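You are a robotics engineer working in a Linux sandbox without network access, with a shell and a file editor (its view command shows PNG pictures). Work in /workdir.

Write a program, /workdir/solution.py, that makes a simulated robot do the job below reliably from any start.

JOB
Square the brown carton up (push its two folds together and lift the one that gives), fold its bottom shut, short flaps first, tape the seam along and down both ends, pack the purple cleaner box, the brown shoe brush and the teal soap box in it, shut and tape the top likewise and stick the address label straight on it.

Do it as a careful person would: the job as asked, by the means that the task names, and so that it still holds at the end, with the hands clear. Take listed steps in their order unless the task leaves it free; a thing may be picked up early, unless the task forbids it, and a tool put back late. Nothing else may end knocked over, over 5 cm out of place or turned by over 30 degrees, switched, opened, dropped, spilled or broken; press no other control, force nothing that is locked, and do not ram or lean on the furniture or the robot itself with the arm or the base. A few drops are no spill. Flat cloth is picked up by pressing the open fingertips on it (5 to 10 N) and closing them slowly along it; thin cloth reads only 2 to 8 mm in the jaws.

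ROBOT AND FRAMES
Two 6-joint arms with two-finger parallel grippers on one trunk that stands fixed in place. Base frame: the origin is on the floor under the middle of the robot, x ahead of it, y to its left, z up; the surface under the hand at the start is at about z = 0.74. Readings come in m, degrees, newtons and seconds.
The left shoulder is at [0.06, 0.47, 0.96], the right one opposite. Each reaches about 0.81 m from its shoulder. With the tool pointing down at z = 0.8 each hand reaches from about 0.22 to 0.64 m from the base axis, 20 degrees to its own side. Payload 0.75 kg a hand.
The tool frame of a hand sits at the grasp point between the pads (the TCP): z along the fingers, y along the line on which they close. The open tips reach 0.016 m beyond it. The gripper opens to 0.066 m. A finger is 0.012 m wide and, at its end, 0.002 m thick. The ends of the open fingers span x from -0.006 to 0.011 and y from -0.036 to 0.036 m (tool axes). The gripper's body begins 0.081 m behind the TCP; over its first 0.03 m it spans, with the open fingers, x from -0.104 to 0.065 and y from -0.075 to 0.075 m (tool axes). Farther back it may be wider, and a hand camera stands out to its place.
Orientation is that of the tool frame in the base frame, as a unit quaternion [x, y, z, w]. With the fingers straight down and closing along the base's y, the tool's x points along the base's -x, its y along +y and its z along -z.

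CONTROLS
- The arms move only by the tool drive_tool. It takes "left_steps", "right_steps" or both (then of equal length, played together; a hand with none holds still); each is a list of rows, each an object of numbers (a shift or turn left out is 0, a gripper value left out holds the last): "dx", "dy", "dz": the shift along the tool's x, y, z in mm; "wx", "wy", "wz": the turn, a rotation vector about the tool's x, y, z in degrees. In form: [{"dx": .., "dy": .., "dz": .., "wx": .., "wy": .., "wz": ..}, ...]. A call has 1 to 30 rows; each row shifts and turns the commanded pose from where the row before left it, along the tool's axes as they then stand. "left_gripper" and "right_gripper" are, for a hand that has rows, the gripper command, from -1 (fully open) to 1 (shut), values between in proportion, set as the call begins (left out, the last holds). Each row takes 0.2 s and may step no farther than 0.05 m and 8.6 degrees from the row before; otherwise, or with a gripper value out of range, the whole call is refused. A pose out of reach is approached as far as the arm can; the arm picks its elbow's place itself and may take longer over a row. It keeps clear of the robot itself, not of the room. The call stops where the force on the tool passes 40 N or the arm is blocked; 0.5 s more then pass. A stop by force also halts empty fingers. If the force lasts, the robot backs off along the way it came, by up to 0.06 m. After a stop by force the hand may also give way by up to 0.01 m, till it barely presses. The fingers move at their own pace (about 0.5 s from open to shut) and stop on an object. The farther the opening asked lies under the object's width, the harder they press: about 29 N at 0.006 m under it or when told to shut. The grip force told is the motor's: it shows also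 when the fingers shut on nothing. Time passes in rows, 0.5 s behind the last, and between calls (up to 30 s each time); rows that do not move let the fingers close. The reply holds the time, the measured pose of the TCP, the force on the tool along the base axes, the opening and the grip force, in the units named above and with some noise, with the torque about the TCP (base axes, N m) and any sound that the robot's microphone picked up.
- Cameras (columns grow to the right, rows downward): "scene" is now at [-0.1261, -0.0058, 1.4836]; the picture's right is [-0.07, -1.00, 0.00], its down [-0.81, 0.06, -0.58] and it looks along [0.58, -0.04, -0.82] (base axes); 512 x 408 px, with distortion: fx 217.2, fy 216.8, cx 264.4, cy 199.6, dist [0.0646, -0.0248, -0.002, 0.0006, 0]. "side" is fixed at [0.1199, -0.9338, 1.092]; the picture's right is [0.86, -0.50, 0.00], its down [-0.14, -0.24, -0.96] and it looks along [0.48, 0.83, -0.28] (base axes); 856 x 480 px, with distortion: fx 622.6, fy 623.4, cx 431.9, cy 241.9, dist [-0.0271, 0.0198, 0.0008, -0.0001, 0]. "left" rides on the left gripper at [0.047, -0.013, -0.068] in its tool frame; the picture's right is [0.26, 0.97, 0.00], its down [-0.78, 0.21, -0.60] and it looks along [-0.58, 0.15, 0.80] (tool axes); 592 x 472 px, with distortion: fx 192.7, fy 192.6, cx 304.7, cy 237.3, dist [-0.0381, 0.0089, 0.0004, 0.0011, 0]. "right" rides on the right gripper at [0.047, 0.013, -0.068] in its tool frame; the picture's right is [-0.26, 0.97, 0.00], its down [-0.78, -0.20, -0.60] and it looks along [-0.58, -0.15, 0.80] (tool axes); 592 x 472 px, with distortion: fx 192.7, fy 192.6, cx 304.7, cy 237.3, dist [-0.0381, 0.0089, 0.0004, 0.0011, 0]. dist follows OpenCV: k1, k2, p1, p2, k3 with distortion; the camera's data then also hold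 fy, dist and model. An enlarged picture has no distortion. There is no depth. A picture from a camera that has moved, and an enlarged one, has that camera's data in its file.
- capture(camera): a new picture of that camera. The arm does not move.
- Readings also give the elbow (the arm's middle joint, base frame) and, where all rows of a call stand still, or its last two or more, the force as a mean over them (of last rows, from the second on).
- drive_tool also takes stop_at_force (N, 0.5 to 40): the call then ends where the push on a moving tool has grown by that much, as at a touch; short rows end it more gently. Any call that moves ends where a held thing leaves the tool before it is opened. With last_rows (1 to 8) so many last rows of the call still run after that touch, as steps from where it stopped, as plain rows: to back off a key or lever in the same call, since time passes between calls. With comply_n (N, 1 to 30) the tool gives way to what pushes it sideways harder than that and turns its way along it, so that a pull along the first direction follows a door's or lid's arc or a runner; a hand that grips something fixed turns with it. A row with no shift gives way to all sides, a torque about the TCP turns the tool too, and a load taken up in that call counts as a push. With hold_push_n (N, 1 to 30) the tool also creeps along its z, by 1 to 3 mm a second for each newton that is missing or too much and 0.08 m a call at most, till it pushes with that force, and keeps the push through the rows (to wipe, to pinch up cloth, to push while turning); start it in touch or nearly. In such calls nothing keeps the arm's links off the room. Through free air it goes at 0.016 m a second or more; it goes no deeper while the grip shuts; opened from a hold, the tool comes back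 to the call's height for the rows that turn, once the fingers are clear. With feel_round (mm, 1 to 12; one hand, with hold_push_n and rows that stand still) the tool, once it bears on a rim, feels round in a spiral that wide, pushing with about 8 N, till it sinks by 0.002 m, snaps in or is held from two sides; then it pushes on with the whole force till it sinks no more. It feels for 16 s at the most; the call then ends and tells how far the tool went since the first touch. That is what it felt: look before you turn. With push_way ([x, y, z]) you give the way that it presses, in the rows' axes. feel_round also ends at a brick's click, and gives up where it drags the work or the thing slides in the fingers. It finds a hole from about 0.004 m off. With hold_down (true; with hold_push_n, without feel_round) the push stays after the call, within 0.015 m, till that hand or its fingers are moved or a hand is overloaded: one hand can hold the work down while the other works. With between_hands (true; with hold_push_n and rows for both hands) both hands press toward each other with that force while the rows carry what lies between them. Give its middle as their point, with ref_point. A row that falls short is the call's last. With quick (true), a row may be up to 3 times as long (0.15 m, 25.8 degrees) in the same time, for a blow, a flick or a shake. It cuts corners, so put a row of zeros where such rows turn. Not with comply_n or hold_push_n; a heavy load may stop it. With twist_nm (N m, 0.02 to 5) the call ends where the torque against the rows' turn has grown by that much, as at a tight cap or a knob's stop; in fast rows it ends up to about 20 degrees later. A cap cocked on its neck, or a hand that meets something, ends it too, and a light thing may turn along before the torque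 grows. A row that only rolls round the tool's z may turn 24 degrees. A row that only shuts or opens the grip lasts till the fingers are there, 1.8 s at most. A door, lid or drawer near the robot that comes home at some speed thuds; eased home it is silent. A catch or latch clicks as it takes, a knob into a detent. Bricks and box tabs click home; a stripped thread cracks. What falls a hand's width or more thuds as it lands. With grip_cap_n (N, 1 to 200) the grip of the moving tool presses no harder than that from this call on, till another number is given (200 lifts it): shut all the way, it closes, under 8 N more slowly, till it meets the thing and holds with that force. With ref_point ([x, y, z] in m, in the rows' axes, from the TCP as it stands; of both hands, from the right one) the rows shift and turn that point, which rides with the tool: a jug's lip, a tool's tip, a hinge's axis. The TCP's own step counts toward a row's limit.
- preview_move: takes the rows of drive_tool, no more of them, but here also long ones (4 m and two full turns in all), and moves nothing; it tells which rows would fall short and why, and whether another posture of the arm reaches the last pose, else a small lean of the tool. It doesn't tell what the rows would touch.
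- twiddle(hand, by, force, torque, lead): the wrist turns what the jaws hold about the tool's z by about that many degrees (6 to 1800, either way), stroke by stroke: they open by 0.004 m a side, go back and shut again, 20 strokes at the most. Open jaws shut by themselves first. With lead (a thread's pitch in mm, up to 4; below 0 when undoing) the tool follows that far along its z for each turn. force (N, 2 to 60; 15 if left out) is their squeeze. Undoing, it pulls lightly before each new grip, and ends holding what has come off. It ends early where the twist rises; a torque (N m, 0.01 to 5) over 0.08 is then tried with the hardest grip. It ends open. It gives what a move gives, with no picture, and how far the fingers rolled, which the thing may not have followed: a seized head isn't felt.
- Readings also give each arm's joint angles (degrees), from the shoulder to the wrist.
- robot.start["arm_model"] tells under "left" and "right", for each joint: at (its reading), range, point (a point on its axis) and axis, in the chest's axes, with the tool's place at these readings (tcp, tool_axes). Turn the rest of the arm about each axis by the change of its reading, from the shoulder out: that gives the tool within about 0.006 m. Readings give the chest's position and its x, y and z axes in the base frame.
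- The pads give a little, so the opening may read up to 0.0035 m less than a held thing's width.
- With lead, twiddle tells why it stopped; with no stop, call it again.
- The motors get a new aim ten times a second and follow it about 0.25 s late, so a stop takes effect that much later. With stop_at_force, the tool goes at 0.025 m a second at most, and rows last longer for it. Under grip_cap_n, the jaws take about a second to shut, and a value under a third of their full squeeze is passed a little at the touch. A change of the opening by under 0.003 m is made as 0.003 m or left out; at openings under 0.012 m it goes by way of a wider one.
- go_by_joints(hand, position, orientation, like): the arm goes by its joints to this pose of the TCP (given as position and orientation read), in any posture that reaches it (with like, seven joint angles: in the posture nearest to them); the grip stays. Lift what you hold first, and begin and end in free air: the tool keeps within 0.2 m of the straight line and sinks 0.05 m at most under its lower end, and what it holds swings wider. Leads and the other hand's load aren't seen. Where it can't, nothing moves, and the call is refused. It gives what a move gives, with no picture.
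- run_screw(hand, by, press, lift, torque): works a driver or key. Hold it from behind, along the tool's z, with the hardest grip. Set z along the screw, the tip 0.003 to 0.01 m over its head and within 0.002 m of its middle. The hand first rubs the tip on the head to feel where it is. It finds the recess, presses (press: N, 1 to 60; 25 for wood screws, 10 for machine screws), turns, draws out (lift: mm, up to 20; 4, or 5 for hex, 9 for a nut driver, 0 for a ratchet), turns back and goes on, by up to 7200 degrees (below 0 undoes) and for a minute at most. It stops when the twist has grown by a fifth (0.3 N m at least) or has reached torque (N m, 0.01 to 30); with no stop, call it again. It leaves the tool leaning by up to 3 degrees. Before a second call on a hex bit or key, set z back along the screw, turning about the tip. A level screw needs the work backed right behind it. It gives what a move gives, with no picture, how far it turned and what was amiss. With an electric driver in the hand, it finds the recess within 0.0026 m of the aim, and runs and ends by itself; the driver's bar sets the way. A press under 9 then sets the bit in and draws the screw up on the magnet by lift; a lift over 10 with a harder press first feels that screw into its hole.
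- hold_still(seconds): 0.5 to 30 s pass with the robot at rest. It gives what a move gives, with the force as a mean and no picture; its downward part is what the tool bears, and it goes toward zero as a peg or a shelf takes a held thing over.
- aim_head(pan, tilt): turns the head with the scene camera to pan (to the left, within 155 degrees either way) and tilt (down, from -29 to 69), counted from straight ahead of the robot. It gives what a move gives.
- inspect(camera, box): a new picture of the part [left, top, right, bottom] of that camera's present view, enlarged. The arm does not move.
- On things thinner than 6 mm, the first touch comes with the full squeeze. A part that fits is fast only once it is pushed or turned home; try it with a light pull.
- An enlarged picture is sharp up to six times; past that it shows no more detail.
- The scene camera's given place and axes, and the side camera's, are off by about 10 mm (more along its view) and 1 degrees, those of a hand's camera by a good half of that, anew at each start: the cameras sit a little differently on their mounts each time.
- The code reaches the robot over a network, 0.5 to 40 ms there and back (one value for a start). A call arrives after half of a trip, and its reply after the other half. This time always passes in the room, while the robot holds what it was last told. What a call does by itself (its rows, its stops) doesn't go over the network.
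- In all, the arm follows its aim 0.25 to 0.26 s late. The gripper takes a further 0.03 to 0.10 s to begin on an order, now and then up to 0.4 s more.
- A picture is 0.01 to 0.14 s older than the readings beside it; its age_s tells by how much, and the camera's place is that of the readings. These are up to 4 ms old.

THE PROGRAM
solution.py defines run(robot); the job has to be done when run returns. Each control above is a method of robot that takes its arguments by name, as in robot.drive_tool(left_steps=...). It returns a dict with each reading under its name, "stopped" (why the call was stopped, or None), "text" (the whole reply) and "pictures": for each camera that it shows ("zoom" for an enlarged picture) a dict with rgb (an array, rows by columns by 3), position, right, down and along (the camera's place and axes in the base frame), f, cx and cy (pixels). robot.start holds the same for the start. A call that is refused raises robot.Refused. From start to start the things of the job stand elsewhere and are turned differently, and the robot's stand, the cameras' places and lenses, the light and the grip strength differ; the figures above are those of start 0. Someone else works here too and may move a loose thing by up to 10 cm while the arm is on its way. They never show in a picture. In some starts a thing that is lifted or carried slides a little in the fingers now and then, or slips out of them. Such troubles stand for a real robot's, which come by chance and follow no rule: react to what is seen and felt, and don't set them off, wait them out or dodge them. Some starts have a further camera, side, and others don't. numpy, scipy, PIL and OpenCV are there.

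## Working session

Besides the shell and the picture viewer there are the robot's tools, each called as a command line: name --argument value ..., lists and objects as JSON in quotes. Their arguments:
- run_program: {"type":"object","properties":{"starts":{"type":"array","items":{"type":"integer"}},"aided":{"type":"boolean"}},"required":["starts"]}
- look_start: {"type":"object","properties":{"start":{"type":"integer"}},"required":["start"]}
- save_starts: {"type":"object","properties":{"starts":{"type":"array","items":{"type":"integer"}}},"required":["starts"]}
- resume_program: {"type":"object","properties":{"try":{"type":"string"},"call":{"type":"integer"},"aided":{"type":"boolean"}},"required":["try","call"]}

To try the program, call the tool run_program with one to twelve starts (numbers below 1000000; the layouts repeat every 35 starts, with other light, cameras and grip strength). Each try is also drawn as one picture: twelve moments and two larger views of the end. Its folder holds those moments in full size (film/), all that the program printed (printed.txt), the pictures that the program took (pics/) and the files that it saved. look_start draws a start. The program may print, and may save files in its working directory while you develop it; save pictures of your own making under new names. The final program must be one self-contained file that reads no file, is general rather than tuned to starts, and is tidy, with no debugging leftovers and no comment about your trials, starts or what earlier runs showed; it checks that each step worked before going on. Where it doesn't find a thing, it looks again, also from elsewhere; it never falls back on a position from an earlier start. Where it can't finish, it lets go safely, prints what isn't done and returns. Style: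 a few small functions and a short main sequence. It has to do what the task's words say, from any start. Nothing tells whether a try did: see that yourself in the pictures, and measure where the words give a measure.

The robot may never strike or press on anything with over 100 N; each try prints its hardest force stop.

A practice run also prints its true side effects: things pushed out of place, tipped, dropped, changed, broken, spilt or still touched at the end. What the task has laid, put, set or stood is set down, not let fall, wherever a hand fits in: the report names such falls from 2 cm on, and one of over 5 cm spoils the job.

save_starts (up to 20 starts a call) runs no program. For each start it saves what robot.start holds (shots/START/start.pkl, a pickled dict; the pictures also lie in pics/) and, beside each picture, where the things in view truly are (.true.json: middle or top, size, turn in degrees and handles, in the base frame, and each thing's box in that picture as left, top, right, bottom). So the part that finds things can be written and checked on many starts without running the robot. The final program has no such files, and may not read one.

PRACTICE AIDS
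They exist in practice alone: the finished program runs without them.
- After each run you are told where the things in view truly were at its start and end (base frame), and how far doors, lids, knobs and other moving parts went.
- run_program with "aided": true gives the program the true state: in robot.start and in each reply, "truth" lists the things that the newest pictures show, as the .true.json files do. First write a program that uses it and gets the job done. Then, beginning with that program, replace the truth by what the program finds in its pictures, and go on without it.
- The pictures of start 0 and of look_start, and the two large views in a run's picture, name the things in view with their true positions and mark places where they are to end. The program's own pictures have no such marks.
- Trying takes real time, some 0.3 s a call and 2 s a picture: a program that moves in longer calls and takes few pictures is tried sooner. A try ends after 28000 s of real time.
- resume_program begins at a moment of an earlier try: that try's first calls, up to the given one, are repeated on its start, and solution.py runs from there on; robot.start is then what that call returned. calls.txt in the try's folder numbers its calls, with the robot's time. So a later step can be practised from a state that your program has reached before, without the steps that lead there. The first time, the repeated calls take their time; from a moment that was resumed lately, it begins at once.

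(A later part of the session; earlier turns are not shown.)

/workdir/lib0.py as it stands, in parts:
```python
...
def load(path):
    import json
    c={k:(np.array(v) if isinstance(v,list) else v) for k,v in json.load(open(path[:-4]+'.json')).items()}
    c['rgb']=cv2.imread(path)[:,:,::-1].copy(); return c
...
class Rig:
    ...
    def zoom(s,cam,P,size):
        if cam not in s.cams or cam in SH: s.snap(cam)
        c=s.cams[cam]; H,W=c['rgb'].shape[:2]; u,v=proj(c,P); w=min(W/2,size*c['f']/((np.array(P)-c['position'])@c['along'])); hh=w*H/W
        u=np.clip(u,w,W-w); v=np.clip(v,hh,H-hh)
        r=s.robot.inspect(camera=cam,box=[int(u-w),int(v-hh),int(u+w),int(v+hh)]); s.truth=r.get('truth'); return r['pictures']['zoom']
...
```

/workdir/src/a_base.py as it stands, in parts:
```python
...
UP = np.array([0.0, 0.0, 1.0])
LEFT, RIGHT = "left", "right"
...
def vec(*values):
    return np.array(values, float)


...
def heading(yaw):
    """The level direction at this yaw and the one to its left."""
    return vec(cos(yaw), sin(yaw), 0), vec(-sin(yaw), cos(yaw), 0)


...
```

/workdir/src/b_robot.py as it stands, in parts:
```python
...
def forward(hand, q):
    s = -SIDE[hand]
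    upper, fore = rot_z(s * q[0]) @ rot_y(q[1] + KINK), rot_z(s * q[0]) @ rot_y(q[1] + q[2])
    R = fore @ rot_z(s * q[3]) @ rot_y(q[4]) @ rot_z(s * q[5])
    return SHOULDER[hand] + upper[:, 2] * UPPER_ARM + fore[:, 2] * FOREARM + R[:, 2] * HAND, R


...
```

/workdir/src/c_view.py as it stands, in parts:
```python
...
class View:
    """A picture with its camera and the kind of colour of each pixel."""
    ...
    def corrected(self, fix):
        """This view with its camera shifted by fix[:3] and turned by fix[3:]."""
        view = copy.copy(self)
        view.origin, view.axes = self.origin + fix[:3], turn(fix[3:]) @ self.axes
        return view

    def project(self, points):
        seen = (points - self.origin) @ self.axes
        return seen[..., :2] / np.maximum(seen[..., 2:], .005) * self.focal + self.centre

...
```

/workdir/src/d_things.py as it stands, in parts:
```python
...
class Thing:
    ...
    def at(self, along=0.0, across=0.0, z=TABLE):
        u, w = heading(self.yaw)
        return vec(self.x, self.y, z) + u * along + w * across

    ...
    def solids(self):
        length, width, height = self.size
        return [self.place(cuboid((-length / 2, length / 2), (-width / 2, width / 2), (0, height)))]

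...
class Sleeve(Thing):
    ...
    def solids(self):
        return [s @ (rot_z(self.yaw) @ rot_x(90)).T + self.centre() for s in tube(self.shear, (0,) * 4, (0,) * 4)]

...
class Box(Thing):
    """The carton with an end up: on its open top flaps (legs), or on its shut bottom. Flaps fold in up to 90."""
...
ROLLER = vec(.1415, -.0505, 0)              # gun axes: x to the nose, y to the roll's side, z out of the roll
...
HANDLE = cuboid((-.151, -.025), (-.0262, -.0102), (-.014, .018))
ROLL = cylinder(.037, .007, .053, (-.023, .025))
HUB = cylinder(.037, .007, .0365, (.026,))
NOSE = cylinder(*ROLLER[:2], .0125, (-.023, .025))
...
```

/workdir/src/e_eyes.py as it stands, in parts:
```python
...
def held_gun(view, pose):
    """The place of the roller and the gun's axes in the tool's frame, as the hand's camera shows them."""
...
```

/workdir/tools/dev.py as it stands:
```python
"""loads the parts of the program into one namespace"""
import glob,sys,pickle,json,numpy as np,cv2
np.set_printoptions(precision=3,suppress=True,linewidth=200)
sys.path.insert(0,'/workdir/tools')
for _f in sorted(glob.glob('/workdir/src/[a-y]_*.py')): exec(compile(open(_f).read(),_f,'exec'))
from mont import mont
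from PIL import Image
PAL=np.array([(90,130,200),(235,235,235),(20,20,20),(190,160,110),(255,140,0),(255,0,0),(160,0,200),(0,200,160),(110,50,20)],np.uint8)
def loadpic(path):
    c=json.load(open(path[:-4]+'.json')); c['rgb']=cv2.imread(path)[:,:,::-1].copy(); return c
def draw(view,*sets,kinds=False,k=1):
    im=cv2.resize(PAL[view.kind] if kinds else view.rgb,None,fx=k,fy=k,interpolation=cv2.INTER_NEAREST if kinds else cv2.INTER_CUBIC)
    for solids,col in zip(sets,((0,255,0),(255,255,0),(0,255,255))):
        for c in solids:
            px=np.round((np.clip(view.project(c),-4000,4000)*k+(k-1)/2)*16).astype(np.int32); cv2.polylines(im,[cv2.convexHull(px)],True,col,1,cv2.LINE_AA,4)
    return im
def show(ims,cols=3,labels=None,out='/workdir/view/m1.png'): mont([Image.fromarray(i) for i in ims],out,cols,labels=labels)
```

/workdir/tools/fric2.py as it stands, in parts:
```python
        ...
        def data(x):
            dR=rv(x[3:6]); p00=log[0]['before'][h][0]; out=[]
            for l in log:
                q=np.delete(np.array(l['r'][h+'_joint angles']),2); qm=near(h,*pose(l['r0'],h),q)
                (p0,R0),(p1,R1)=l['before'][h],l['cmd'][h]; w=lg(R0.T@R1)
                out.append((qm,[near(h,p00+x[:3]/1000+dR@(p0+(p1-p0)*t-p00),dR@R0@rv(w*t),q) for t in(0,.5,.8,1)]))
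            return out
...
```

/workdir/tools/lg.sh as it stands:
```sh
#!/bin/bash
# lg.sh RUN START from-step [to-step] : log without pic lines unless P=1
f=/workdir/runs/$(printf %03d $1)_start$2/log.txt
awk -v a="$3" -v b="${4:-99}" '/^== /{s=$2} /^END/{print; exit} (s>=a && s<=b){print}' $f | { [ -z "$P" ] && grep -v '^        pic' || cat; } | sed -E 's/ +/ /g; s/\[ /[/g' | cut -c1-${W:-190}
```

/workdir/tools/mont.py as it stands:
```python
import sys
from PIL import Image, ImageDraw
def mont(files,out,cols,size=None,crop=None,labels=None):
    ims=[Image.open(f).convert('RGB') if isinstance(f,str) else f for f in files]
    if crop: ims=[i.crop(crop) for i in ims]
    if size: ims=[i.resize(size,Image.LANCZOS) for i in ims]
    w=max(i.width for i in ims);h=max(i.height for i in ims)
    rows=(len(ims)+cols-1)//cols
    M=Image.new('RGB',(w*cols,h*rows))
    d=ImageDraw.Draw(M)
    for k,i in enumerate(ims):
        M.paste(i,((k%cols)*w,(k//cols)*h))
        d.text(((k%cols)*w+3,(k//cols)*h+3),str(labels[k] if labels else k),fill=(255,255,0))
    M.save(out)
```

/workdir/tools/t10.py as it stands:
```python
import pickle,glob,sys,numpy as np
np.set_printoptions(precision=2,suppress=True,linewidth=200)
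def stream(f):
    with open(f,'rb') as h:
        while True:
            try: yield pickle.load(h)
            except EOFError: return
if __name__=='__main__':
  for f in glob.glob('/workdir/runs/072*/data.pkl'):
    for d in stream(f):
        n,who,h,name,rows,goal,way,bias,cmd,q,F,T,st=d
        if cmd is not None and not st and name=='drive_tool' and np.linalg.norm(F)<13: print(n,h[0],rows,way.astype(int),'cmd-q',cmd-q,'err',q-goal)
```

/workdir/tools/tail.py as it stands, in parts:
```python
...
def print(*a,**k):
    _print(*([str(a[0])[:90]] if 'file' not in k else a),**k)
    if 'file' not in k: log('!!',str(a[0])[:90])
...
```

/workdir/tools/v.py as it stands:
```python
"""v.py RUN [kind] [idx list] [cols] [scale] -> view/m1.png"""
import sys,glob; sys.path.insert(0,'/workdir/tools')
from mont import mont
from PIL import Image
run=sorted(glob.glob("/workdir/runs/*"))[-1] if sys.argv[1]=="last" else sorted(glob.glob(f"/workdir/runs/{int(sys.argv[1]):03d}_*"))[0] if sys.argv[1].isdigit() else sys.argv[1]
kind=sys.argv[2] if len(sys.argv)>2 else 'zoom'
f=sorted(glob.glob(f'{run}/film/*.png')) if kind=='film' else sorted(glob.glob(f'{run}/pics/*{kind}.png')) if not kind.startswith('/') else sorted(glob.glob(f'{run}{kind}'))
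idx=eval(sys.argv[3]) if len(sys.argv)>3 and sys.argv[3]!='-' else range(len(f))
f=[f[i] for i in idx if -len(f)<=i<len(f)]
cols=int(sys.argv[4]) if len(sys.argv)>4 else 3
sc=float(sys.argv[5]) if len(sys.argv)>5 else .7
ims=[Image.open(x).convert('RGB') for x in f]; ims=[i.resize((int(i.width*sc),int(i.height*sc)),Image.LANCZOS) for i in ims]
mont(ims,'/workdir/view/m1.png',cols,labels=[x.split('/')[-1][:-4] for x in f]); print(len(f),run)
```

```bash
cd /workdir; tools/lg.sh 74 22 3; W=260 tools/lg.sh 74 5 3 | grep -B3 -m1 '!!'
```

```text
== 3 stand_up () after call 183 t=180.2 real 195
 184 181.7 stand_up:7 d4 L[-1 0 -1] w0 F9 R[-2 -2 0] w66 F8 
 186 185.7 stand_up:8 d17 L[-2 0 -2] w40 F16 R[0 -1 1] w40 F11 
 find pic98 stand_up:8 carton (0.355 -0.109 -91) shear98 err[9 -3 0] | c[0.346 -0.096 0.819] yaw-89.9 uz-0.00 vz0.00 th92 0.1s
 189 187.4 stand_up:9 d5 L[-1 2 1] w40 F6 R[2 -4 0] w40 F5 
 191 188.4 stand_up:9 d1 L[1 1 -2] w40 F4 R[-3 -1 -4] w40 F11 
 192 189.1 stand_up:9 d1 R[-1 -1 -2] w40 F9 
 193 190.4 stand_up:10 d4 L[0 -1 -3] w40 F14 R[-1 1 -2] w40 F10 
 195 191.3 stand_up:10 d1 L[0 0 -3] w40 F12 R[1 0 -1] w40 F7 
 196 192.0 stand_up:10 d1 L[1 0 -2] w40 F14 
 197 193.3 stand_up:11 d3 L[4 5 -3] w7 F9 R[5 -4 0] w4 F6 
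 199 196.9 stand_up:15 d15 L[4 6 -2] w4 F27 R[1 -9 -8] w4 F23 
 201 197.6 stand_up:15 d1 L[3 5 -2] w5 F32 R[4 -6 -2] w5 F30 
 202 198.3 stand_up:15 d1 L[3 5 0] w5 F19 R[3 -4 -2] w6 F15 
 203 200.2 stand_up:16 d6 L[2 3 0] w5 F16 R[3 -3 3] w8 F17 
 205 201.5 stand_up:18 d3 L[-6 -9 0] w39 F5 R[-4 10 3] w40 F3 
 207 203.2 stand_up:19 d5 L[-9 -8 6] w39 F9 R[-9 8 12] w40 F8 
 find pic106 stand_up:20 carton (0.353 -0.012 -89) near0 far2 left4 right0 err[13 0 0] | c[0.34 -0.013 0.861] yaw-89.1 uz0.00 vz-1.00 th91 0.2s
== 4 crease_bottom () after call 209 t=203.2 real 223
 210 204.5 crease_bottom:3 d3 L[-5 -11 6] w66 F23 R[-2 8 10] w66 F18 
 212 207.1 crease_bottom:4 d10 L[-2 -4 5] w66 F15 R[1 6 8] w66 F14 
 find pic109 crease_bottom:4 carton (0.353 -0.012 -88) near0 far2 left4 right0 err[13 1 0] | c[0.34 -0.012 0.861] yaw-89.1 uz0.00 vz-1.00 th91 0.1s
 215 208.4 crease_bottom:5 d3 L[0 -2 5] w66 F7 R[2 4 6] w66 F7 
 217 209.2 crease_bottom:5 d1 L[-1 -2 -1] w66 F6 R[1 3 0] w66 F5 
 218 209.9 crease_bottom:5 d1 L[0 -1 -2] w66 F5 R[-1 -2 -3] w66 F12 
 219 213.8 crease_bottom:6 d17 L[2 -10 8] w66 F21 R[-2 8 5] w66 F22 
 221 223.4 crease_bottom:8 h0 
 222 225.7 crease_bottom:10 d9 L[-3 0 0] w66 F8 R[-2 -1 -2] w66 F8 
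 find pic113 crease_bottom:12 carton (0.351 -0.014 -88) left4 right-4 err[13 1 0] | c[0.338 -0.015 0.861] yaw-87.8 uz-0.00 vz-1.00 th90 lb96 rb96 0.1s
== 5 turn_to_work () after call 224 t=225.7 real 245
 find pic114 turn_to_work:3 carton (0.352 -0.014 -88) left4 right-6 err[14 1 0] | c[0.338 -0.015 0.861] yaw-87.8 uz-0.00 vz-1.00 th90 lb96 rb96 0.1s
 226 229.4 turn_to_work:5 d14 L[-1 1 -3] w39 F22 R[-2 -2 -4] w40 F19 
 228 230.2 turn_to_work:5 d1 L[1 -2 0] w39 F11 R[-1 1 -1] w40 F15 
 229 230.9 turn_to_work:5 d1 L[0 -2 0] w39 F10 
 find pic116 turn_to_work:5 carton (0.352 -0.014 -88) left4 right-5 err[14 1 0] | c[0.338 -0.015 0.861] yaw-87.8 uz0.00 vz-1.00 th90 lb96 rb96 0.1s
 231 232.6 turn_to_work:6 d5 L[-1 -2 1] w39 F7 R[1 1 3] w40 F7 
 233 233.3 turn_to_work:6 d1 R[1 1 -1] w40 F7 
 234 234.7 turn_to_work:7 d3 L[-1 -1 -1] w2 F7 R[1 1 -4] w2 F5 
 236 238.4 turn_to_work:9 d16 L[-2 -1 -1] w2 F17 R[-1 0 -2] w2 F15 
 238 239.3 turn_to_work:9 d1 L[-2 -1 1] w2 F14 R[1 0 1] w2 F14 
 239 240.0 turn_to_work:9 d1 L[0 -2 2] w2 F17 
 240 241.3 turn_to_work:11 d4 L[1 -1 2] w2 F7 R[2 1 1] w2 F7 
 242 243.1 turn_to_work:13 d3 L[1 0 1] w40 F9 R[4 -1 0] w40 F6 
 244 244.6 turn_to_work:14 d4 L[3 4 4] w40 F8 R[2 -1 3] w40 F9 
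 find pic123 turn_to_work:15 carton (0.358 -0.093 -19) left2 right-0 err[9 2 0] | c[0.349 -0.095 0.861] yaw-19.6 uz0.00 vz-1.00 th89 lb96 rb96 0.1s
== 6 seal_bottom () after call 246 t=244.6 real 266
 247 245.9 shut_bottom:2 d3 L[3 0 3] w66 F18 R[1 2 4] w66 F15 
 249 251.6 shut_bottom:3 d25 L[0 3 1] w66 F4 R[1 -2 2] w66 F12 
 find pic126 shut_bottom:3 carton (0.358 -0.093 -20) left2 right0 err[9 2 0] | c[0.349 -0.095 0.861] yaw-19.6 uz0.00 vz-1.00 th89 lb96 rb96 0.1s
 252 253.1 shut_bottom:4 d4 L[-2 -1 0] w66 F6 R[-1 -4 -2] w66 F6 
 254 253.9 shut_bottom:4 d1 R[-3 -2 -5] w66 F10 
 255 254.6 shut_bottom:4 d1 L[-2 1 -2] w66 F13 R[0 2 0] w66 F9 
 256 256.9 shut_bottom:5 d9 L[17 11 5] w65 F29 R[3 1 4] w66 F20 
 258 258.9 hold_shut:3 d7 L[16 5 18] w66 F16 R[6 5 15] w66 F21 
 260 264.4 hold_shut:6 h0 
 261 266.1 hold_shut:7 d6 R[2 2 4] w66 F10 
 find pic131 hold_shut:8 carton (0.358 -0.099 -20) right56 err[9 2 0] | c[0.35 -0.101 0.861] yaw-20.8 uz0.00 vz-1.00 th88 bb90 fb52 lb96 rb96 0.1s
 264 271.4 take_gun:2 d23 R[-1 0 3] w55 F16 
 find pic133 take_gun:2 tape gun (0.536 -0.629 5) err[10 4] -0 z0.769 tilt0 0.1s
 267 272.5 take_gun:3 d2 R[-1 -2 1] w55 F6 
 269 273.6 take_gun:4 d3 R[-2 -2 1] w55 F5 
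 271 274.5 take_gun:4 d1 R[-3 -1 -4] w55 F12 
 272 275.2 take_gun:4 d1 R[-2 1 -3] w55 F6 
 273 276.5 take_gun:5 d4 R[0 1 1] w55 F9 
 275 277.9 take_gun:6 d3 R[1 -1 2] w22 F8 
 277 280.7 take_gun:9 d11 R[2 2 -7] w22 F13 
 find pic139 tape:4 carton (0.357 -0.101 -20) right55 err[9 2 0] | c[0.348 -0.103 0.861] yaw-21.1 uz0.00 vz-1.00 th88 bb90 fb52 lb96 rb96 0.1s
 gun cap4 sag11 skew-2 roller[0.184 0.026 0.031] [5 4 -1]
 281 287.7 tack:2 d30 R[17 -73 -45] w22 F16 
 283 289.2 tack:2 d5 R[2 2 -10] w22 F16 
 gun cap5 sag16 skew-1 roller[0.182 0.026 0.048] [9 5 3]
 286 290.8 tack:4 d3 R[2 -1 -9] w22 F3 
 288 291.5 tack:4 d1 R[0 3 -10] w22 F12 
 289 292.2 tack:4 d1 R[-1 1 -1] w22 F11 
 290 296.6 tack:5 d19 R[1 1 21] w22 F13 heard: rip, rip 
 292 298.7 tack:6 d8 R[-4 0 3] w22 F18 heard: snap 
 gun cap6 sag14 skew-1 roller[0.183 0.026 0.043] [9 7 2]
 find pic145 tape:10 carton (0.357 -0.101 -20) err[8 2 0] | c[0.349 -0.103 0.861] yaw-20.9 uz-0.00 vz-1.00 th88 bb90 fb90 lb96 rb96 0.1s
 296 301.5 far_end:1 d9 R[-1 1 3] w22 F3 
 298 302.2 far_end:1 d1 R[0 0 -2] w22 F17 
 299 302.9 far_end:1 d1 R[1 0 0] w22 F16 
 300 305.6 far_end:2 d11 R[7 -5 2] w22 F14 heard: rip, rip 
 302 308.6 far_end:3 d12 R[2 2 7] w22 F18 
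 304 315.2 seam:1 d30 R[8 -2 24] w22 F13 heard: snap 
 306 316.1 seam:1 d1 R[1 1 22] w22 F13 
 307 317.4 near_end:1 d4 R[0 3 7] w22 F11 
 309 323.9 near_end:2 d30 R[34 40 13] w22 F17 heard: rip 
 311 325.3 near_end:2 d4 R[-1 4 -2] w22 F16 
 gun cap7 sag19 skew0 roller[0.183 0.03 0.056] [9 9 3]
 314 328.0 near_end:3 d9 R[-1 2 -2] w22 F4 
 316 329.9 near_end:4 d7 R[-9 4 2] w23 F20 heard: rip 
 318 331.7 near_end:5 d6 R[1 1 -5] w23 F13 heard: rip 
 320 333.9 tear_off:1 d7 R[2 2 -4] w23 F10 heard: snap 
 gun cap8 sag12 skew9 roller[0.185 0.065 0.024] [-1 -2 -2]
 323 336.0 tear_off:2 d5 R[2 2 -4] w23 F11 
 325 340.8 tape:15 d21 R[1 1 -5] w22 F3 
 gun cap9 sag28 skew2 roller[0.173 0.039 0.082] [6 6 4]
 find pic159 tape:17 carton (0.356 -0.102 -20) err[11 2 0] | c[0.345 -0.104 0.861] yaw-21.4 uz-0.00 vz-1.00 th88 bb90 fb90 lb96 rb96 0.1s
 find pic161 tape:10 carton (0.356 -0.102 -20) err[11 2 0] | c[0.345 -0.104 0.861] yaw-21.4 uz-0.00 vz-1.00 th88 bb90 fb90 lb96 rb96 0.1s
 331 344.2 far_end:1 d11 R[2 -2 -9] w22 F4 
 333 344.9 far_end:1 d1 R[2 -1 -7] w22 F15 
 334 345.8 far_end:1 d1 R[0 0 -5] w22 F11 
 335 348.5 far_end:2 d11 R[3 -4 2] w22 F13 
 337 351.4 far_end:3 d12 R[-3 0 4] w22 F18 
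 339 358.0 seam:1 d30 R[6 -5 25] w21 F14 heard: rip, rip, rip 
 341 358.8 seam:1 d1 R[-2 -1 25] w21 F14 
 342 360.1 near_end:1 d4 R[-6 -1 10] w21 F13 
 344 364.7 near_end:2 d20 R[-2 -3 -5] w21 F3 
 gun cap10 sag25 skew-2 roller[0.183 0.019 0.076] [9 7 5]
 347 367.3 near_end:3 d9 R[1 -2 -2] w20 F3 heard: snap 
 349 369.3 near_end:4 d7 R[-9 1 0] w21 F20 
 351 371.1 near_end:5 d6 R[3 -3 -5] w21 F13 
 353 373.1 tear_off:1 d7 R[1 0 -4] w21 F12 
 gun cap11 sag16 skew7 roller[0.189 0.057 0.036] [-2 -2 0]
 356 375.3 tear_off:2 d6 R[1 3 -4] w21 F12 
 358 379.8 tape:15 d19 R[3 -1 -7] w21 F3 
 gun cap12 sag19 skew6 roller[0.187 0.052 0.047] [0 0 3]
 find pic174 tape:17 carton (0.351 -0.104 -22) err[9 2 0] | c[0.342 -0.105 0.861] yaw-22.5 uz-0.00 vz-1.00 th88 bb90 fb90 lb96 rb96 0.1s
 find pic176 tape:10 carton (0.352 -0.104 -21) err[10 2 0] | c[0.342 -0.105 0.861] yaw-22.5 uz-0.00 vz-1.00 th88 bb90 fb90 lb96 rb96 0.1s
 364 383.2 far_end:1 d11 R[1 -1 -6] w21 F2 
 366 384.0 far_end:1 d1 R[1 0 -5] w21 F13 
 367 384.7 far_end:1 d1 R[0 -1 -5] w21 F12 
 368 387.4 far_end:2 d11 R[1 -3 1] w20 F13 
 370 390.4 far_end:3 d12 R[-1 1 2] w20 F18 
 372 396.9 seam:1 d30 R[8 -6 24] w20 F13 heard: rip, rip, rip 
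 374 397.7 seam:1 d1 R[0 -3 24] w20 F13 heard: rip 
 375 399.0 near_end:1 d4 R[-6 0 5] w20 F10 
 377 405.0 near_end:2 d27 R[3 0 -2] w19 F17 
 gun cap13 sag26 skew3 roller[0.183 0.039 0.075] [6 4 2]
 380 407.7 near_end:3 d9 R[2 -2 -5] w19 F4 
 382 409.7 near_end:4 d7 R[-7 1 -3] w21 F21 heard: snap, rip 
 384 411.4 near_end:5 d6 R[4 -3 -8] w20 F13 
 386 413.4 tear_off:1 d7 R[2 2 -8] w19 F11 heard: snap 
 gun cap14 sag15 skew4 roller[0.194 0.048 0.032] [-2 1 -1]
 389 415.5 tear_off:2 d6 R[1 0 -10] w19 F12 
 391 419.9 tape:15 d19 R[1 0 -6] w19 F3 
 gun cap15 sag17 skew2 roller[0.193 0.044 0.04 ] [-1 1 3]
 find pic189 tape:17 carton (0.359 -0.104 -17) err[10 2 0] | c[0.349 -0.106 0.861] yaw-18.0 uz-0.00 vz-1.00 th88 bb90 fb90 lb96 rb96 0.1s
 396 422.0 tape:21 d5 L[0 3 1] w66 F8 
 gun cap16 sag17 skew2 roller[0.193 0.044 0.04 ] [0 1 3]
 399 429.1 lay_gun_down:5 d30 R[-43 8 20] w19 F3 
 401 433.3 lay_gun_down:5 d18 R[-6 -2 -2] w19 F16 
 gun cap17 sag37 skew0 roller[0.169 0.036 0.096] [4 -1 11]
 404 434.6 lay_gun_down:11 d2 R[-8 -2 -5] w19 F19 
 406 435.4 lay_gun_down:11 d1 R[2 1 0] w19 F20 
 407 439.5 lay_gun_down:12 d18 R[7 -2 23] w19 F39 
 409 440.8 lay_gun_down:13 d3 R[7 -19 24] w54 F29 
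 411 442.8 lay_gun_down:14 d7 R[5 -1 10] w55 F7 
== 7 turn_over () after call 412 t=442.8 real 589
 413 447.0 turn_over:3 d18 L[0 0 0] w66 F5 R[2 -2 -1] w66 F6 
 find pic199 turn_over:3 carton (0.357 -0.092 -17) err[10 2 0] | c[0.347 -0.094 0.861] yaw-17.5 uz-0.00 vz-1.00 th88 bb90 fb90 lb96 rb96 0.1s
 416 448.5 turn_over:4 d4 L[0 0 -2] w66 F15 R[0 0 0] w66 F9 
 418 450.5 turn_over:5 d7 L[17 16 -1] w66 F38 R[6 -9 -2] w66 F36 
 420 457.0 turn_over:8 d30 L[34 11 72] w66 F24 R[17 -10 68] w66 F24 
 422 459.4 turn_over:8 d9 L[16 17 -8] w66 F16 R[5 -4 -2] w66 F14 
 424 460.6 turn_over:10 d3 L[14 17 -7] w66 F25 R[2 -4 -4] w66 F23 
 426 462.4 turn_over:11 d5 L[16 17 4] w66 F3 R[2 -5 1] w66 F1 stopped in row 5 (right hand): at 40 N
!! turn_over: stopped in row 5 (right hand): the force on the tool passed its limit at 40 N (
 428 463.6 let_go:11 d3 L[0 0 0] w66 F3 R[0 0 0] w66 F1 
 430 464.8 let_go:11 d3 L[-2 1 -2] w66 F18 R[-2 0 -1] w66 F14 
 432 466.8 let_go:11 d7 L[-1 3 -4] w66 F9 R[0 1 -4] w66 F10 
 434 469.7 let_go:11 g0 L[-127 216 2] w66 F14 
 435 472.7 let_go:11 g0 R[-40 -170 0] w66 F8 
 436 477.2 turn_over:3 d19 L[-1 1 -1] w66 F15 R[1 0 -1] w66 F6 
 find pic210 turn_over:3 carton (0.373 -0.066 -20) err[9 2 74] | c[0.364 -0.067 0.787] yaw-21.0 uz0.00 vz1.00 th88 bb90 lb93 rb93 0.1s
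 439 478.5 turn_over:3 d3 L[0 0 -3] w66 F16 R[-1 1 -3] w66 F10 
 find pic212 turn_over:3 carton (0.373 -0.065 -20) err[8 2 74] | c[0.364 -0.067 0.787] yaw-21.0 uz-0.00 vz1.00 th88 bb90 fb90 0.1s
 442 480.0 turn_over:4 d4 L[0 -1 -4] w66 F16 R[-2 4 -3] w66 F9 
 444 480.8 turn_over:4 d1 L[1 -2 -4] w66 F18 R[-1 3 -2] w66 F14 
 445 481.5 turn_over:4 d1 L[-1 -1 -1] w66 F18 R[1 0 2] w66 F14 
 446 483.4 turn_over:5 d7 L[6 11 0] w66 F27 R[7 -13 2] w66 F25 
 448 490.0 turn_over:8 d30 L[28 9 74] w66 F25 R[14 -12 71] w66 F20 
 450 492.4 turn_over:8 d9 L[15 14 0] w66 F15 R[1 -6 0] w66 F11 
 452 493.6 turn_over:10 d3 L[13 13 1] w66 F23 R[-1 -6 -2] w66 F22 
 454 495.2 turn_over:11 d5 L[13 13 4] w66 F25 R[-1 -7 -2] w66 F24 
 456 497.5 turn_over:12 d9 L[-4 3 5] w66 F17 R[0 -4 2] w66 F12 
 find pic220 turn_over:13 carton (0.367 -0.069 -18) near0 far2 left2 right0 err[10 1 -74] | c[0.356 -0.071 0.861] yaw-18.2 uz-0.00 vz-1.00 th88 bb90 fb90 lb93 rb93 0.2s
== 8 open_top () after call 458 t=497.5 real 641
 459 504.3 open_top:3 d30 L[9 26 -3] w0 F22 R[-17 -27 -4] w0 F12 
 461 507.5 open_top:3 d13 L[-3 3 0] w0 F24 R[3 -4 -1] w0 F13 
 find pic223 open_top:3 carton (0.367 -0.069 -17) near0 far2 left2 right0 err[10 1 -74] | c[0.356 -0.071 0.861] yaw-18.2 uz-0.00 vz-1.00 th88 bb90 fb90 lb93 rb93 0.1s
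 464 508.9 open_top:4 d3 L[1 3 31] w0 F31 R[7 4 30] w0 F38 
 466 509.8 open_top:4 d1 L[1 1 32] w0 F19 R[8 5 31] w0 F4 stopped in row 1 (right hand): at 50 N
!! open_top: stopped in row 1 (right hand): the force on the tool passed its limit at 50 N (t
 467 511.5 let_go:11 d3 L[0 -1 1] w15 F4 R[-1 0 1] w15 F6 
 469 512.7 let_go:11 d3 L[3 4 -4] w15 F9 R[-2 -2 -2] w15 F7 
 471 513.8 let_go:11 d3 L[4 3 -9] w15 F25 R[1 -2 -3] w15 F8 
 473 515.7 let_go:11 g0 L[-83 280 2] w15 F14 
 474 518.0 let_go:11 g0 R[-92 -227 4] w15 F10 
 475 522.4 open_top:3 d19 L[0 1 -2] w0 F24 R[0 1 -2] w0 F14 
 find pic229 open_top:3 carton (0.366 -0.062 -16) near0 far2 left2 right2 err[11 1 -74] | c[0.355 -0.063 0.861] yaw-16.6 uz-0.00 vz-1.00 th88 bb90 fb90 lb93 rb93 0.2s
 478 523.9 open_top:4 d4 L[6 2 31] w0 F34 R[4 6 30] w0 F37 
 480 524.8 open_top:4 d1 L[7 1 30] w0 F2 R[4 8 30] w1 F5 stopped in row 1 (right hand): at 48 N
!! open_top: stopped in row 1 (right hand): the force on the tool passed its limit at 48 N (t
 481 526.5 let_go:11 d3 L[0 -1 2] w15 F3 R[0 -1 2] w16 F5 
 483 527.7 let_go:11 d3 L[0 2 -4] w15 F8 R[0 -2 -1] w16 F7 
 485 528.9 let_go:11 d3 L[1 4 -9] w15 F21 R[0 -3 0] w16 F7 
 487 530.7 let_go:11 g0 L[-87 272 3] w15 F14 
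 488 532.9 let_go:11 g0 R[-89 -237 5] w16 F11 
!! Not done: open the top; pack the cleaner box; pack the shoe brush; pack the soap box; fold
END 489 532.9 c[0.355 -0.052 0.861] yaw-15.1 uz0.00 vz-1.00 th88 bb90 fb90 lb93 rb93
 233 220.1 stand_up:8 d18 L[-1 -1 -1] w40 F6 R[0 1 -2] w40 F7 
 find pic122 stand_up:8 carton (0.336 0.039 -84) shear90 err[-4 -1 0] | c[0.34 0.04 0.819] yaw-82.9 uz-0.00 vz0.00 th92 0.1s
 236 221.8 stand_up:9 d5 L[-2 -3 8] w40 F10 R[-3 2 8] w40 F5 out of reach, approached as far as the arm can: row 5 (row 5: the arm would meet the robot's body; short by 0.003 m and 0.0 degrees) out of reach, approached as far as the arm can: row 5 (row 5: the 
!! stand_up: a pose is out of reach
```

```bash
cd /workdir; P=1 tools/lg.sh 74 22 6 6 | grep -A1 -E "shut_bottom|hold_shut" | grep pic | head; python tools/v.py runs/074_start22 zoom "[127,128,129,143,145,147,148,149,151,153,156,160]" 3 .8
```

```text
 pic124 c[0.349 -0.095 0.861] yaw-19.6 uz0.00 vz-1.00 th89 lb96 rb96
 pic125 c[0.349 -0.095 0.861] yaw-19.6 uz0.00 vz-1.00 th89 lb96 rb96
 find pic126 shut_bottom:3 carton (0.358 -0.093 -20) left2 right0 err[9 2 0] | c[0.349 -0.095 0.861] yaw-19.6 uz0.00 vz-1.00 th89 lb96 rb96 0.1s
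 pic127 c[0.349 -0.095 0.861] yaw-19.6 uz0.00 vz-1.00 th89 lb96 rb96
 pic128 c[0.35 -0.106 0.861] yaw-20.7 uz-0.00 vz-1.00 th87 bb20 fb63 ft7 lb96 rb96
 pic129 c[0.354 -0.096 0.861] yaw-20.8 uz-0.00 vz-1.00 th87 bb90 bt6 fb90 lb96 rb96
 pic130 c[0.35 -0.101 0.861] yaw-20.8 uz0.00 vz-1.00 th88 bb90 fb52 lb96 rb96
 find pic131 hold_shut:8 carton (0.358 -0.099 -20) right56 err[9 2 0] | c[0.35 -0.101 0.861] yaw-20.8 uz0.00 vz-1.00 th88 bb90 fb52 lb96 rb96 0.1s
12 runs/074_start22
```

View /workdir/view/m1.png

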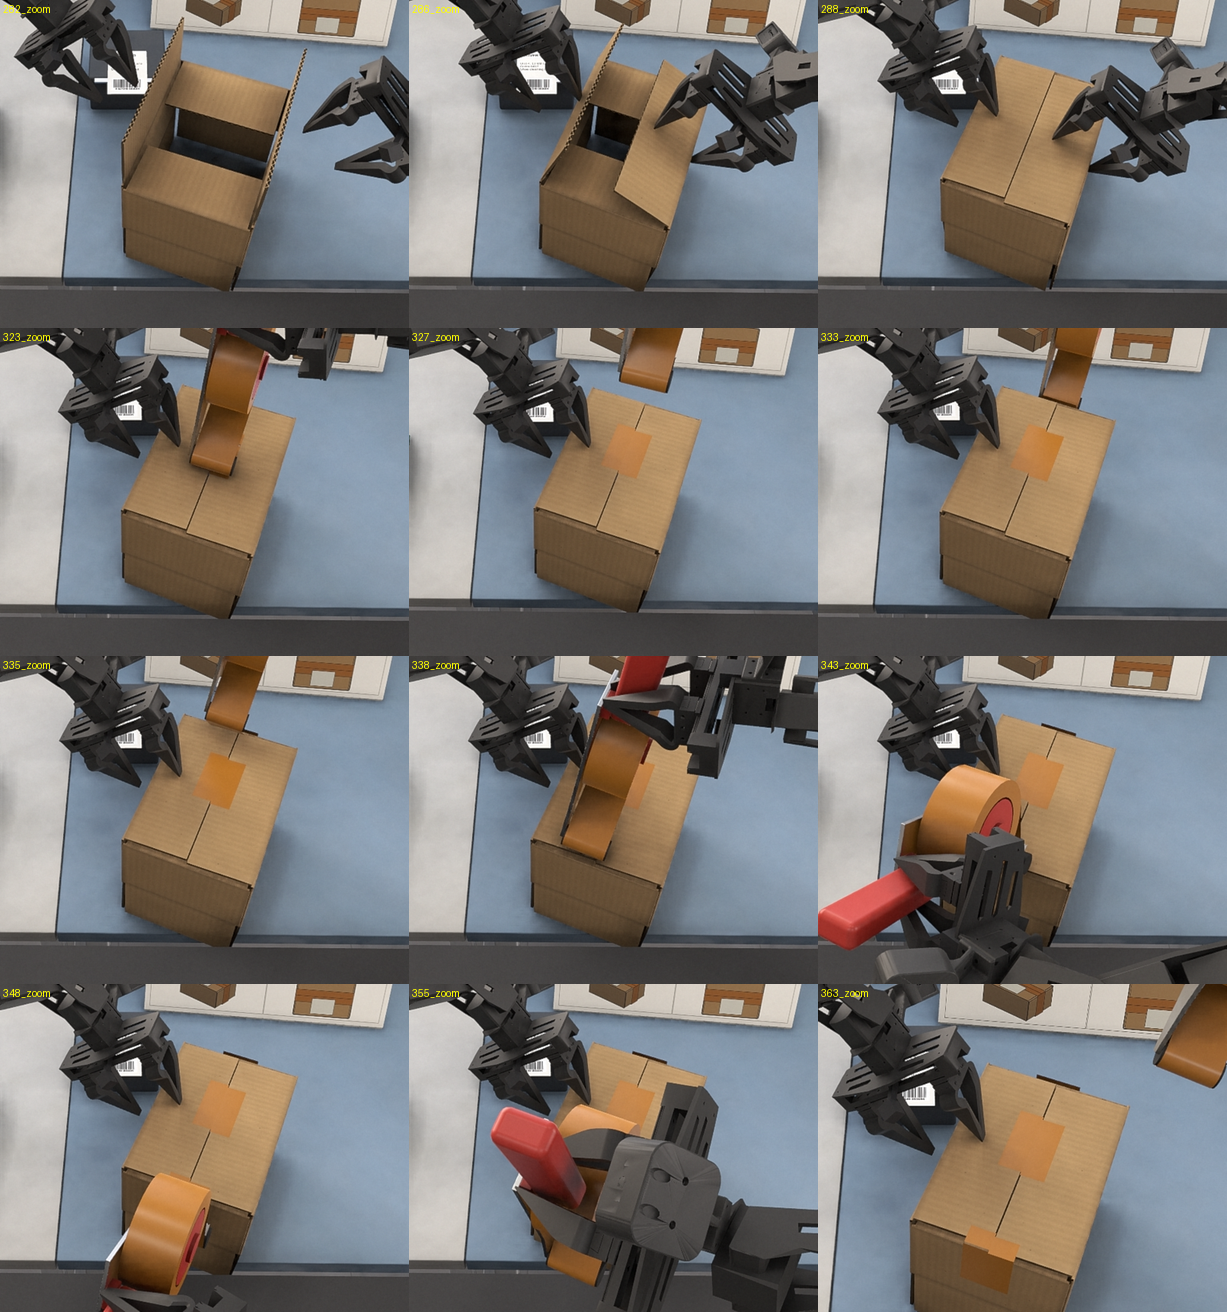

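```bash
cd /workdir; P=1 tools/lg.sh 74 22 6 6 | grep -A1 -E "far_end|seam|near_end|tear_off" | grep -E "^ pic|:" | cut -c1-75 | sed -n '1,200p' | awk '/^ pic/{printf " %s\n",$1; next} {printf "%s %s",$1,$3}' | tr '\n' ';'; python tools/v.py runs/074_start22 zoom "[163,164,165,167,169,175,178,179,180,182,190,199]" 3 .8
```

```text
296 far_end:1 pic146;298 far_end:1299 far_end:1300 far_end:2 pic147;302 far_end:3 pic148;304 seam:1 pic149;306 seam:1307 near_end:1 pic150;309 near_end:2 pic151;311 near_end:2 pic152;314 near_end:3 pic153;316 near_end:4 pic154;318 near_end:5 pic155;320 tear_off:1 pic156;323 tear_off:2 pic157;331 far_end:1 pic162;333 far_end:1334 far_end:1335 far_end:2 pic163;337 far_end:3 pic164;339 seam:1 pic165;341 seam:1342 near_end:1 pic166;344 near_end:2 pic167;347 near_end:3 pic168;349 near_end:4 pic169;351 near_end:5 pic170;353 tear_off:1 pic171;356 tear_off:2 pic172;364 far_end:1 pic177;366 far_end:1367 far_end:1368 far_end:2 pic178;370 far_end:3 pic179;372 seam:1 pic180;374 seam:1375 near_end:1 pic181;377 near_end:2 pic182;380 near_end:3 pic183;382 near_end:4 pic184;384 near_end:5 pic185;386 tear_off:1 pic186;389 tear_off:2 pic187;12 runs/074_start22
```

View /workdir/view/m1.png

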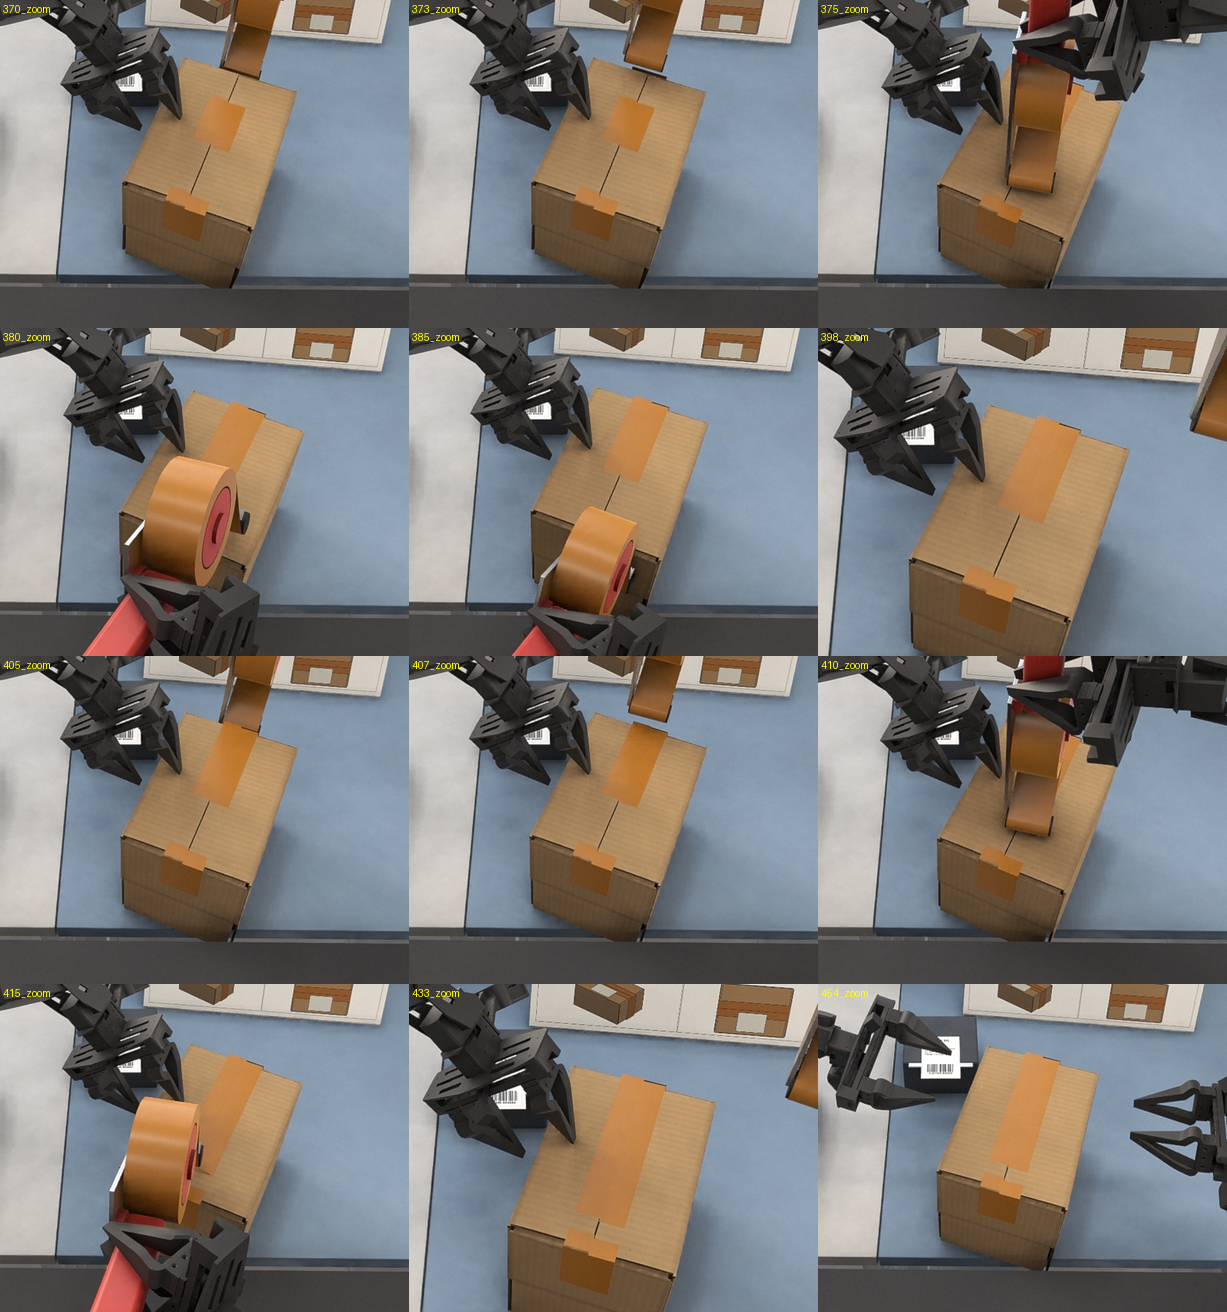

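```bash
cd /workdir/tools; cat > t11.py <<'E'
from dev import *
from t10 import stream
S=pickle.load(open('/workdir/runs/074_start22/states.pkl','rb')); off=S[6]['arms']['right']['offset']
box=Box(.357,-.101,-20.5); u,w=heading(box.yaw); B=np.array([u,w,UP])
rol=vec(.183,.026,.043)
for d in stream(f'/workdir/runs/074_start22/data.pkl'):
    n,who,h,name,rows,goal,way,bias,cmd,q,F,T,st=d
    if h==RIGHT and who.split(':')[0] in('tack','far_end','seam','near_end') and n<345:
        if n>325: rol=vec(.173,.039,.082)
        P=[(lambda p,R:1000*B@(p+R@rol-box.at(z=box.top)))(*forward(h,k+off)) for k in(goal,q)]
        print(n,who,'goal',P[0].round(),'meas',P[1].round(),'dq',(q-goal).round(1),'q',q.round(),'F',(B@F).round())
E
python t11.py
```

```text
281 tack:2 goal [ 45.  -7. 129.] meas [  2. -82. 121.] dq [ -9.8  -2.9   4.5 -11.6   6.4  34. ] q [ 17.  -8. 101.  61.  52. -47.] F [ -9.  -9. -10.]
283 tack:2 goal [ 45.  -7. 129.] meas [ 43.  -9. 119.] dq [ 0.1  0.7  0.3 -0.6  0.1  0.6] q [ 27.  -5.  97.  72.  46. -80.] F [ -8. -10.  -9.]
286 tack:4 goal [ 45. -22.  71.] meas [ 46. -25.  62.] dq [-0.3  0.7  0.3 -0.1  0.4 -0.4] q [ 27.  -3. 103.  73.  44. -87.] F [3. 0. 2.]
288 tack:4 goal [ 45. -22.  71.] meas [ 41. -23.  61.] dq [ 0.4  0.7  0.4 -0.5 -0.4  0.8] q [ 28.  -3. 103.  72.  43. -85.] F [  2.   0. -12.]
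289 tack:4 goal [ 45. -22.  71.] meas [ 43. -21.  69.] dq [ 0.3 -0.1  0.4  0.5 -0.4 -0.4] q [ 28.  -4. 103.  73.  43. -87.] F [ 2.  5. -9.]
290 tack:5 goal [-5. -4. -9.] meas [-4.  4. 11.] dq [ 0.2 -1.4 -1.4 -0.1 -0.6  1.6] q [  37.   -4.  116.   95.   33. -109.] F [9. 9. 4.]
292 tack:6 goal [ -0.  -4. 151.] meas [ -5.  -4. 154.] dq [ 0.2 -0.4  0.   0.1  0.2  0.4] q [ 36.  -7.  91.  54.  43. -60.] F [ -8.  -9. -14.]
296 far_end:1 goal [147.   1. -35.] meas [148.   2. -33.] dq [ 0.2 -0.4  0.3  0.3 -0.2 -0.9] q [  18.   19.   94.   88.   53. -107.] F [1. 3. 1.]
298 far_end:1 goal [147.   1. -35.] meas [146.   1. -37.] dq [-0.   0.1  0.3  0.2 -0.  -0.3] q [  18.   20.   94.   88.   53. -106.] F [-13.  -9.  -5.]
299 far_end:1 goal [147.   1. -35.] meas [147.   1. -34.] dq [-0.   0.1 -0.2 -0.2  0.1  0.4] q [  18.   20.   94.   87.   53. -105.] F [-12.  -8.  -5.]
300 far_end:2 goal [93.  1. -8.] meas [112.  -2.  -8.] dq [-0.6  0.1 -0.8 -0.8 -0.7 -2.2] q [  20.   13.   99.   86.   50. -102.] F [  5.  -1. -13.]
302 far_end:3 goal [98.  1. 26.] meas [101.   5.  32.] dq [ 0.1  0.2 -1.4 -0.6  0.   0.9] q [ 24.   7.  98.  82.  47. -99.] F [13. 11. -3.]
304 seam:1 goal [-100.    1.   -8.] meas [-94.  11.  16.] dq [-1.4 -1.  -2.  -2.2  0.8  3.6] q [  52.  -12.  125.  116.   22. -125.] F [ 6. 10.  5.]
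306 seam:1 goal [-100.    1.   -8.] meas [-104.   10.   15.] dq [ 0.4 -1.4 -1.5  0.4 -0.9  1.9] q [  54.  -12.  125.  119.   20. -127.] F [ 4. 11.  5.]
307 near_end:1 goal [-100.    1.   12.] meas [-103.    5.   20.] dq [ 0.2  0.  -1.1 -1.1 -0.1  2.1] q [  54.  -12.  123.  106.   19. -115.] F [  3.   1. -10.]
309 near_end:2 goal [-105.    1.   32.] meas [-111.   -1.   25.] dq [ -3.6   5.3 -19.6  29.4  -4.2 -22. ] q [ 99.  10. 108. -92.  51.  46.] F [-8. 15. -4.]
311 near_end:2 goal [-105.    1.   32.] meas [-111.    2.   23.] dq [ 0.1  0.7 -1.1  1.3 -0.6  1.2] q [ 103.    5.  126. -120.   54.   69.] F [-7. 12. -8.]
314 near_end:3 goal [-143.  -12.   -3.] meas [-149.  -13.  -10.] dq [ 0.1  0.4 -1.   1.5 -0.4  0.7] q [ 110.   15.  120. -110.   62.   66.] F [-1.  3.  1.]
316 near_end:4 goal [-101.  -12.   -1.] meas [-117.   -9.  -10.] dq [ 1.  -0.1 -0.9  0.9 -0.8  2.7] q [ 105.   12.  125. -118.   61.   72.] F [-15.   8. -10.]
318 near_end:5 goal [-153.  -12.   -1.] meas [-156.  -14.  -11.] dq [-0.1  0.6 -0.6  1.1 -0.4  1.2] q [ 111.   17.  119. -110.   64.   65.] F [10. -8. -0.]
331 far_end:1 goal [146.  -2. -35.] meas [148.  -6. -44.] dq [-0.1  0.6  0.1 -0.8 -0.2  0.3] q [ 20.  20.  85.  60.  51. -84.] F [3. 2. 2.]
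333 far_end:1 goal [146.  -2. -35.] meas [146.  -3. -42.] dq [-0.2  0.6  0.2  0.3 -0.1 -0.2] q [ 20.  20.  85.  61.  51. -84.] F [10. 10. -4.]
334 far_end:1 goal [146.  -2. -35.] meas [144.  -2. -40.] dq [ 0.   0.4  0.2  0.2 -0.1  0.3] q [ 20.  19.  85.  61.  51. -84.] F [  2.   1. -11.]
335 far_end:2 goal [92. -2. -8.] meas [105.  -5.  -9.] dq [-0.5 -0.3 -0.  -0.4 -0.2 -2.1] q [ 22.  13.  89.  60.  51. -79.] F [  3.   1. -13.]
337 far_end:3 goal [97. -2. 26.] meas [93. -3. 30.] dq [ 0.1 -0.4 -0.2 -0.4  0.7  0.8] q [ 26.   7.  89.  53.  48. -74.] F [14. 12. -0.]
339 seam:1 goal [-101.   -2.   -8.] meas [-94.   7.  17.] dq [-1.5 -1.7 -1.3  3.3  0.8 -2.8] q [ 54. -12. 115.  42.  20. -54.] F [6. 9. 9.]
341 seam:1 goal [-101.   -2.   -8.] meas [-103.    6.   16.] dq [ 0.1 -2.  -1.   0.2 -0.1  0.8] q [ 56. -12. 115.  39.  20. -51.] F [6. 9. 9.]
342 near_end:1 goal [-101.   -2.   12.] meas [-108.   -3.   22.] dq [ 0.4 -1.3 -0.2 -0.5  0.7  1.5] q [ 56. -12. 113.  31.  23. -43.] F [ -1.  -4. -12.]
344 near_end:2 goal [-106.   -2.   32.] meas [-110.   -9.   22.] dq [ 0.5  0.  -0.2  2.2  0.   0.6] q [108.  10. 116. -98.  65.  50.] F [-0.  2.  2.]
```

```bash
cd /workdir/tools; cat > t11.py <<'E'
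from dev import *
from t10 import stream
run='/workdir/runs/074_start22'
S=pickle.load(open(run+'/states.pkl','rb')); off=S[6]['arms']['right']['offset']; fix,mount,_=S[6]['eyes']
Z=sorted(glob.glob(run+'/pics/*zoom.png')); H=sorted(glob.glob(run+'/pics/*right.png'))
D={d[0]:d for d in stream(run+'/data.pkl') if d[2]==RIGHT}
print(H)
def held(k,n):
    v=View(loadpic(H[k])); p,R=forward(RIGHT,D[n][9]+off); v.origin,v.axes=p+R@mount[RIGHT][0],R@mount[RIGHT][1]; r,A=held_gun(v,(p,R))
    return r,A,draw(v,[((s-ROLLER)@A.T+r)@R.T+p for s in(HANDLE,HUB,ROLL)])[:408,:512]
ims=[]
for k,n,zs in((5,292,((148,302),(149,306))),(8,325,((164,337),(165,341)))):
    r,A,im=held(k,n); ims.append(im)
    for z,m in zs:
        v=View(loadpic(Z[z])).corrected(fix); p,R=forward(RIGHT,D[m][9]+off); k2=2
        im=draw(v,[((s-ROLLER)@A.T+r)@R.T+p for s in(HANDLE,NOSE,ROLL)],Box(.357,-.101,-20.5,near=90,far=90,left=90,right=90).solids()[6:],k=2)
        c=(v.project(p+R@r)*2).astype(int); y=np.clip(c[1]-280,0,408); x=np.clip(c[0]-256,0,512); ims.append(im[y:y+408,x:x+512].copy())
show(ims,3)
E
python t11.py
```

```text
['/workdir/runs/074_start22/pics/000_right.png', '/workdir/runs/074_start22/pics/003_right.png', '/workdir/runs/074_start22/pics/007_right.png', '/workdir/runs/074_start22/pics/311_right.png', '/workdir/runs/074_start22/pics/316_right.png', '/workdir/runs/074_start22/pics/326_right.png', '/workdir/runs/074_start22/pics/346_right.png', '/workdir/runs/074_start22/pics/356_right.png', '/workdir/runs/074_start22/pics/361_right.png', '/workdir/runs/074_start22/pics/381_right.png', '/workdir/runs/074_start22/pics/391_right.png', '/workdir/runs/074_start22/pics/396_right.png', '/workdir/runs/074_start22/pics/416_right.png', '/workdir/runs/074_start22/pics/425_right.png', '/workdir/runs/074_start22/pics/431_right.png',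 '/workdir/runs/074_start22/pics/436_right.png', '/workdir/runs/074_start22/pics/441_right.png']
```

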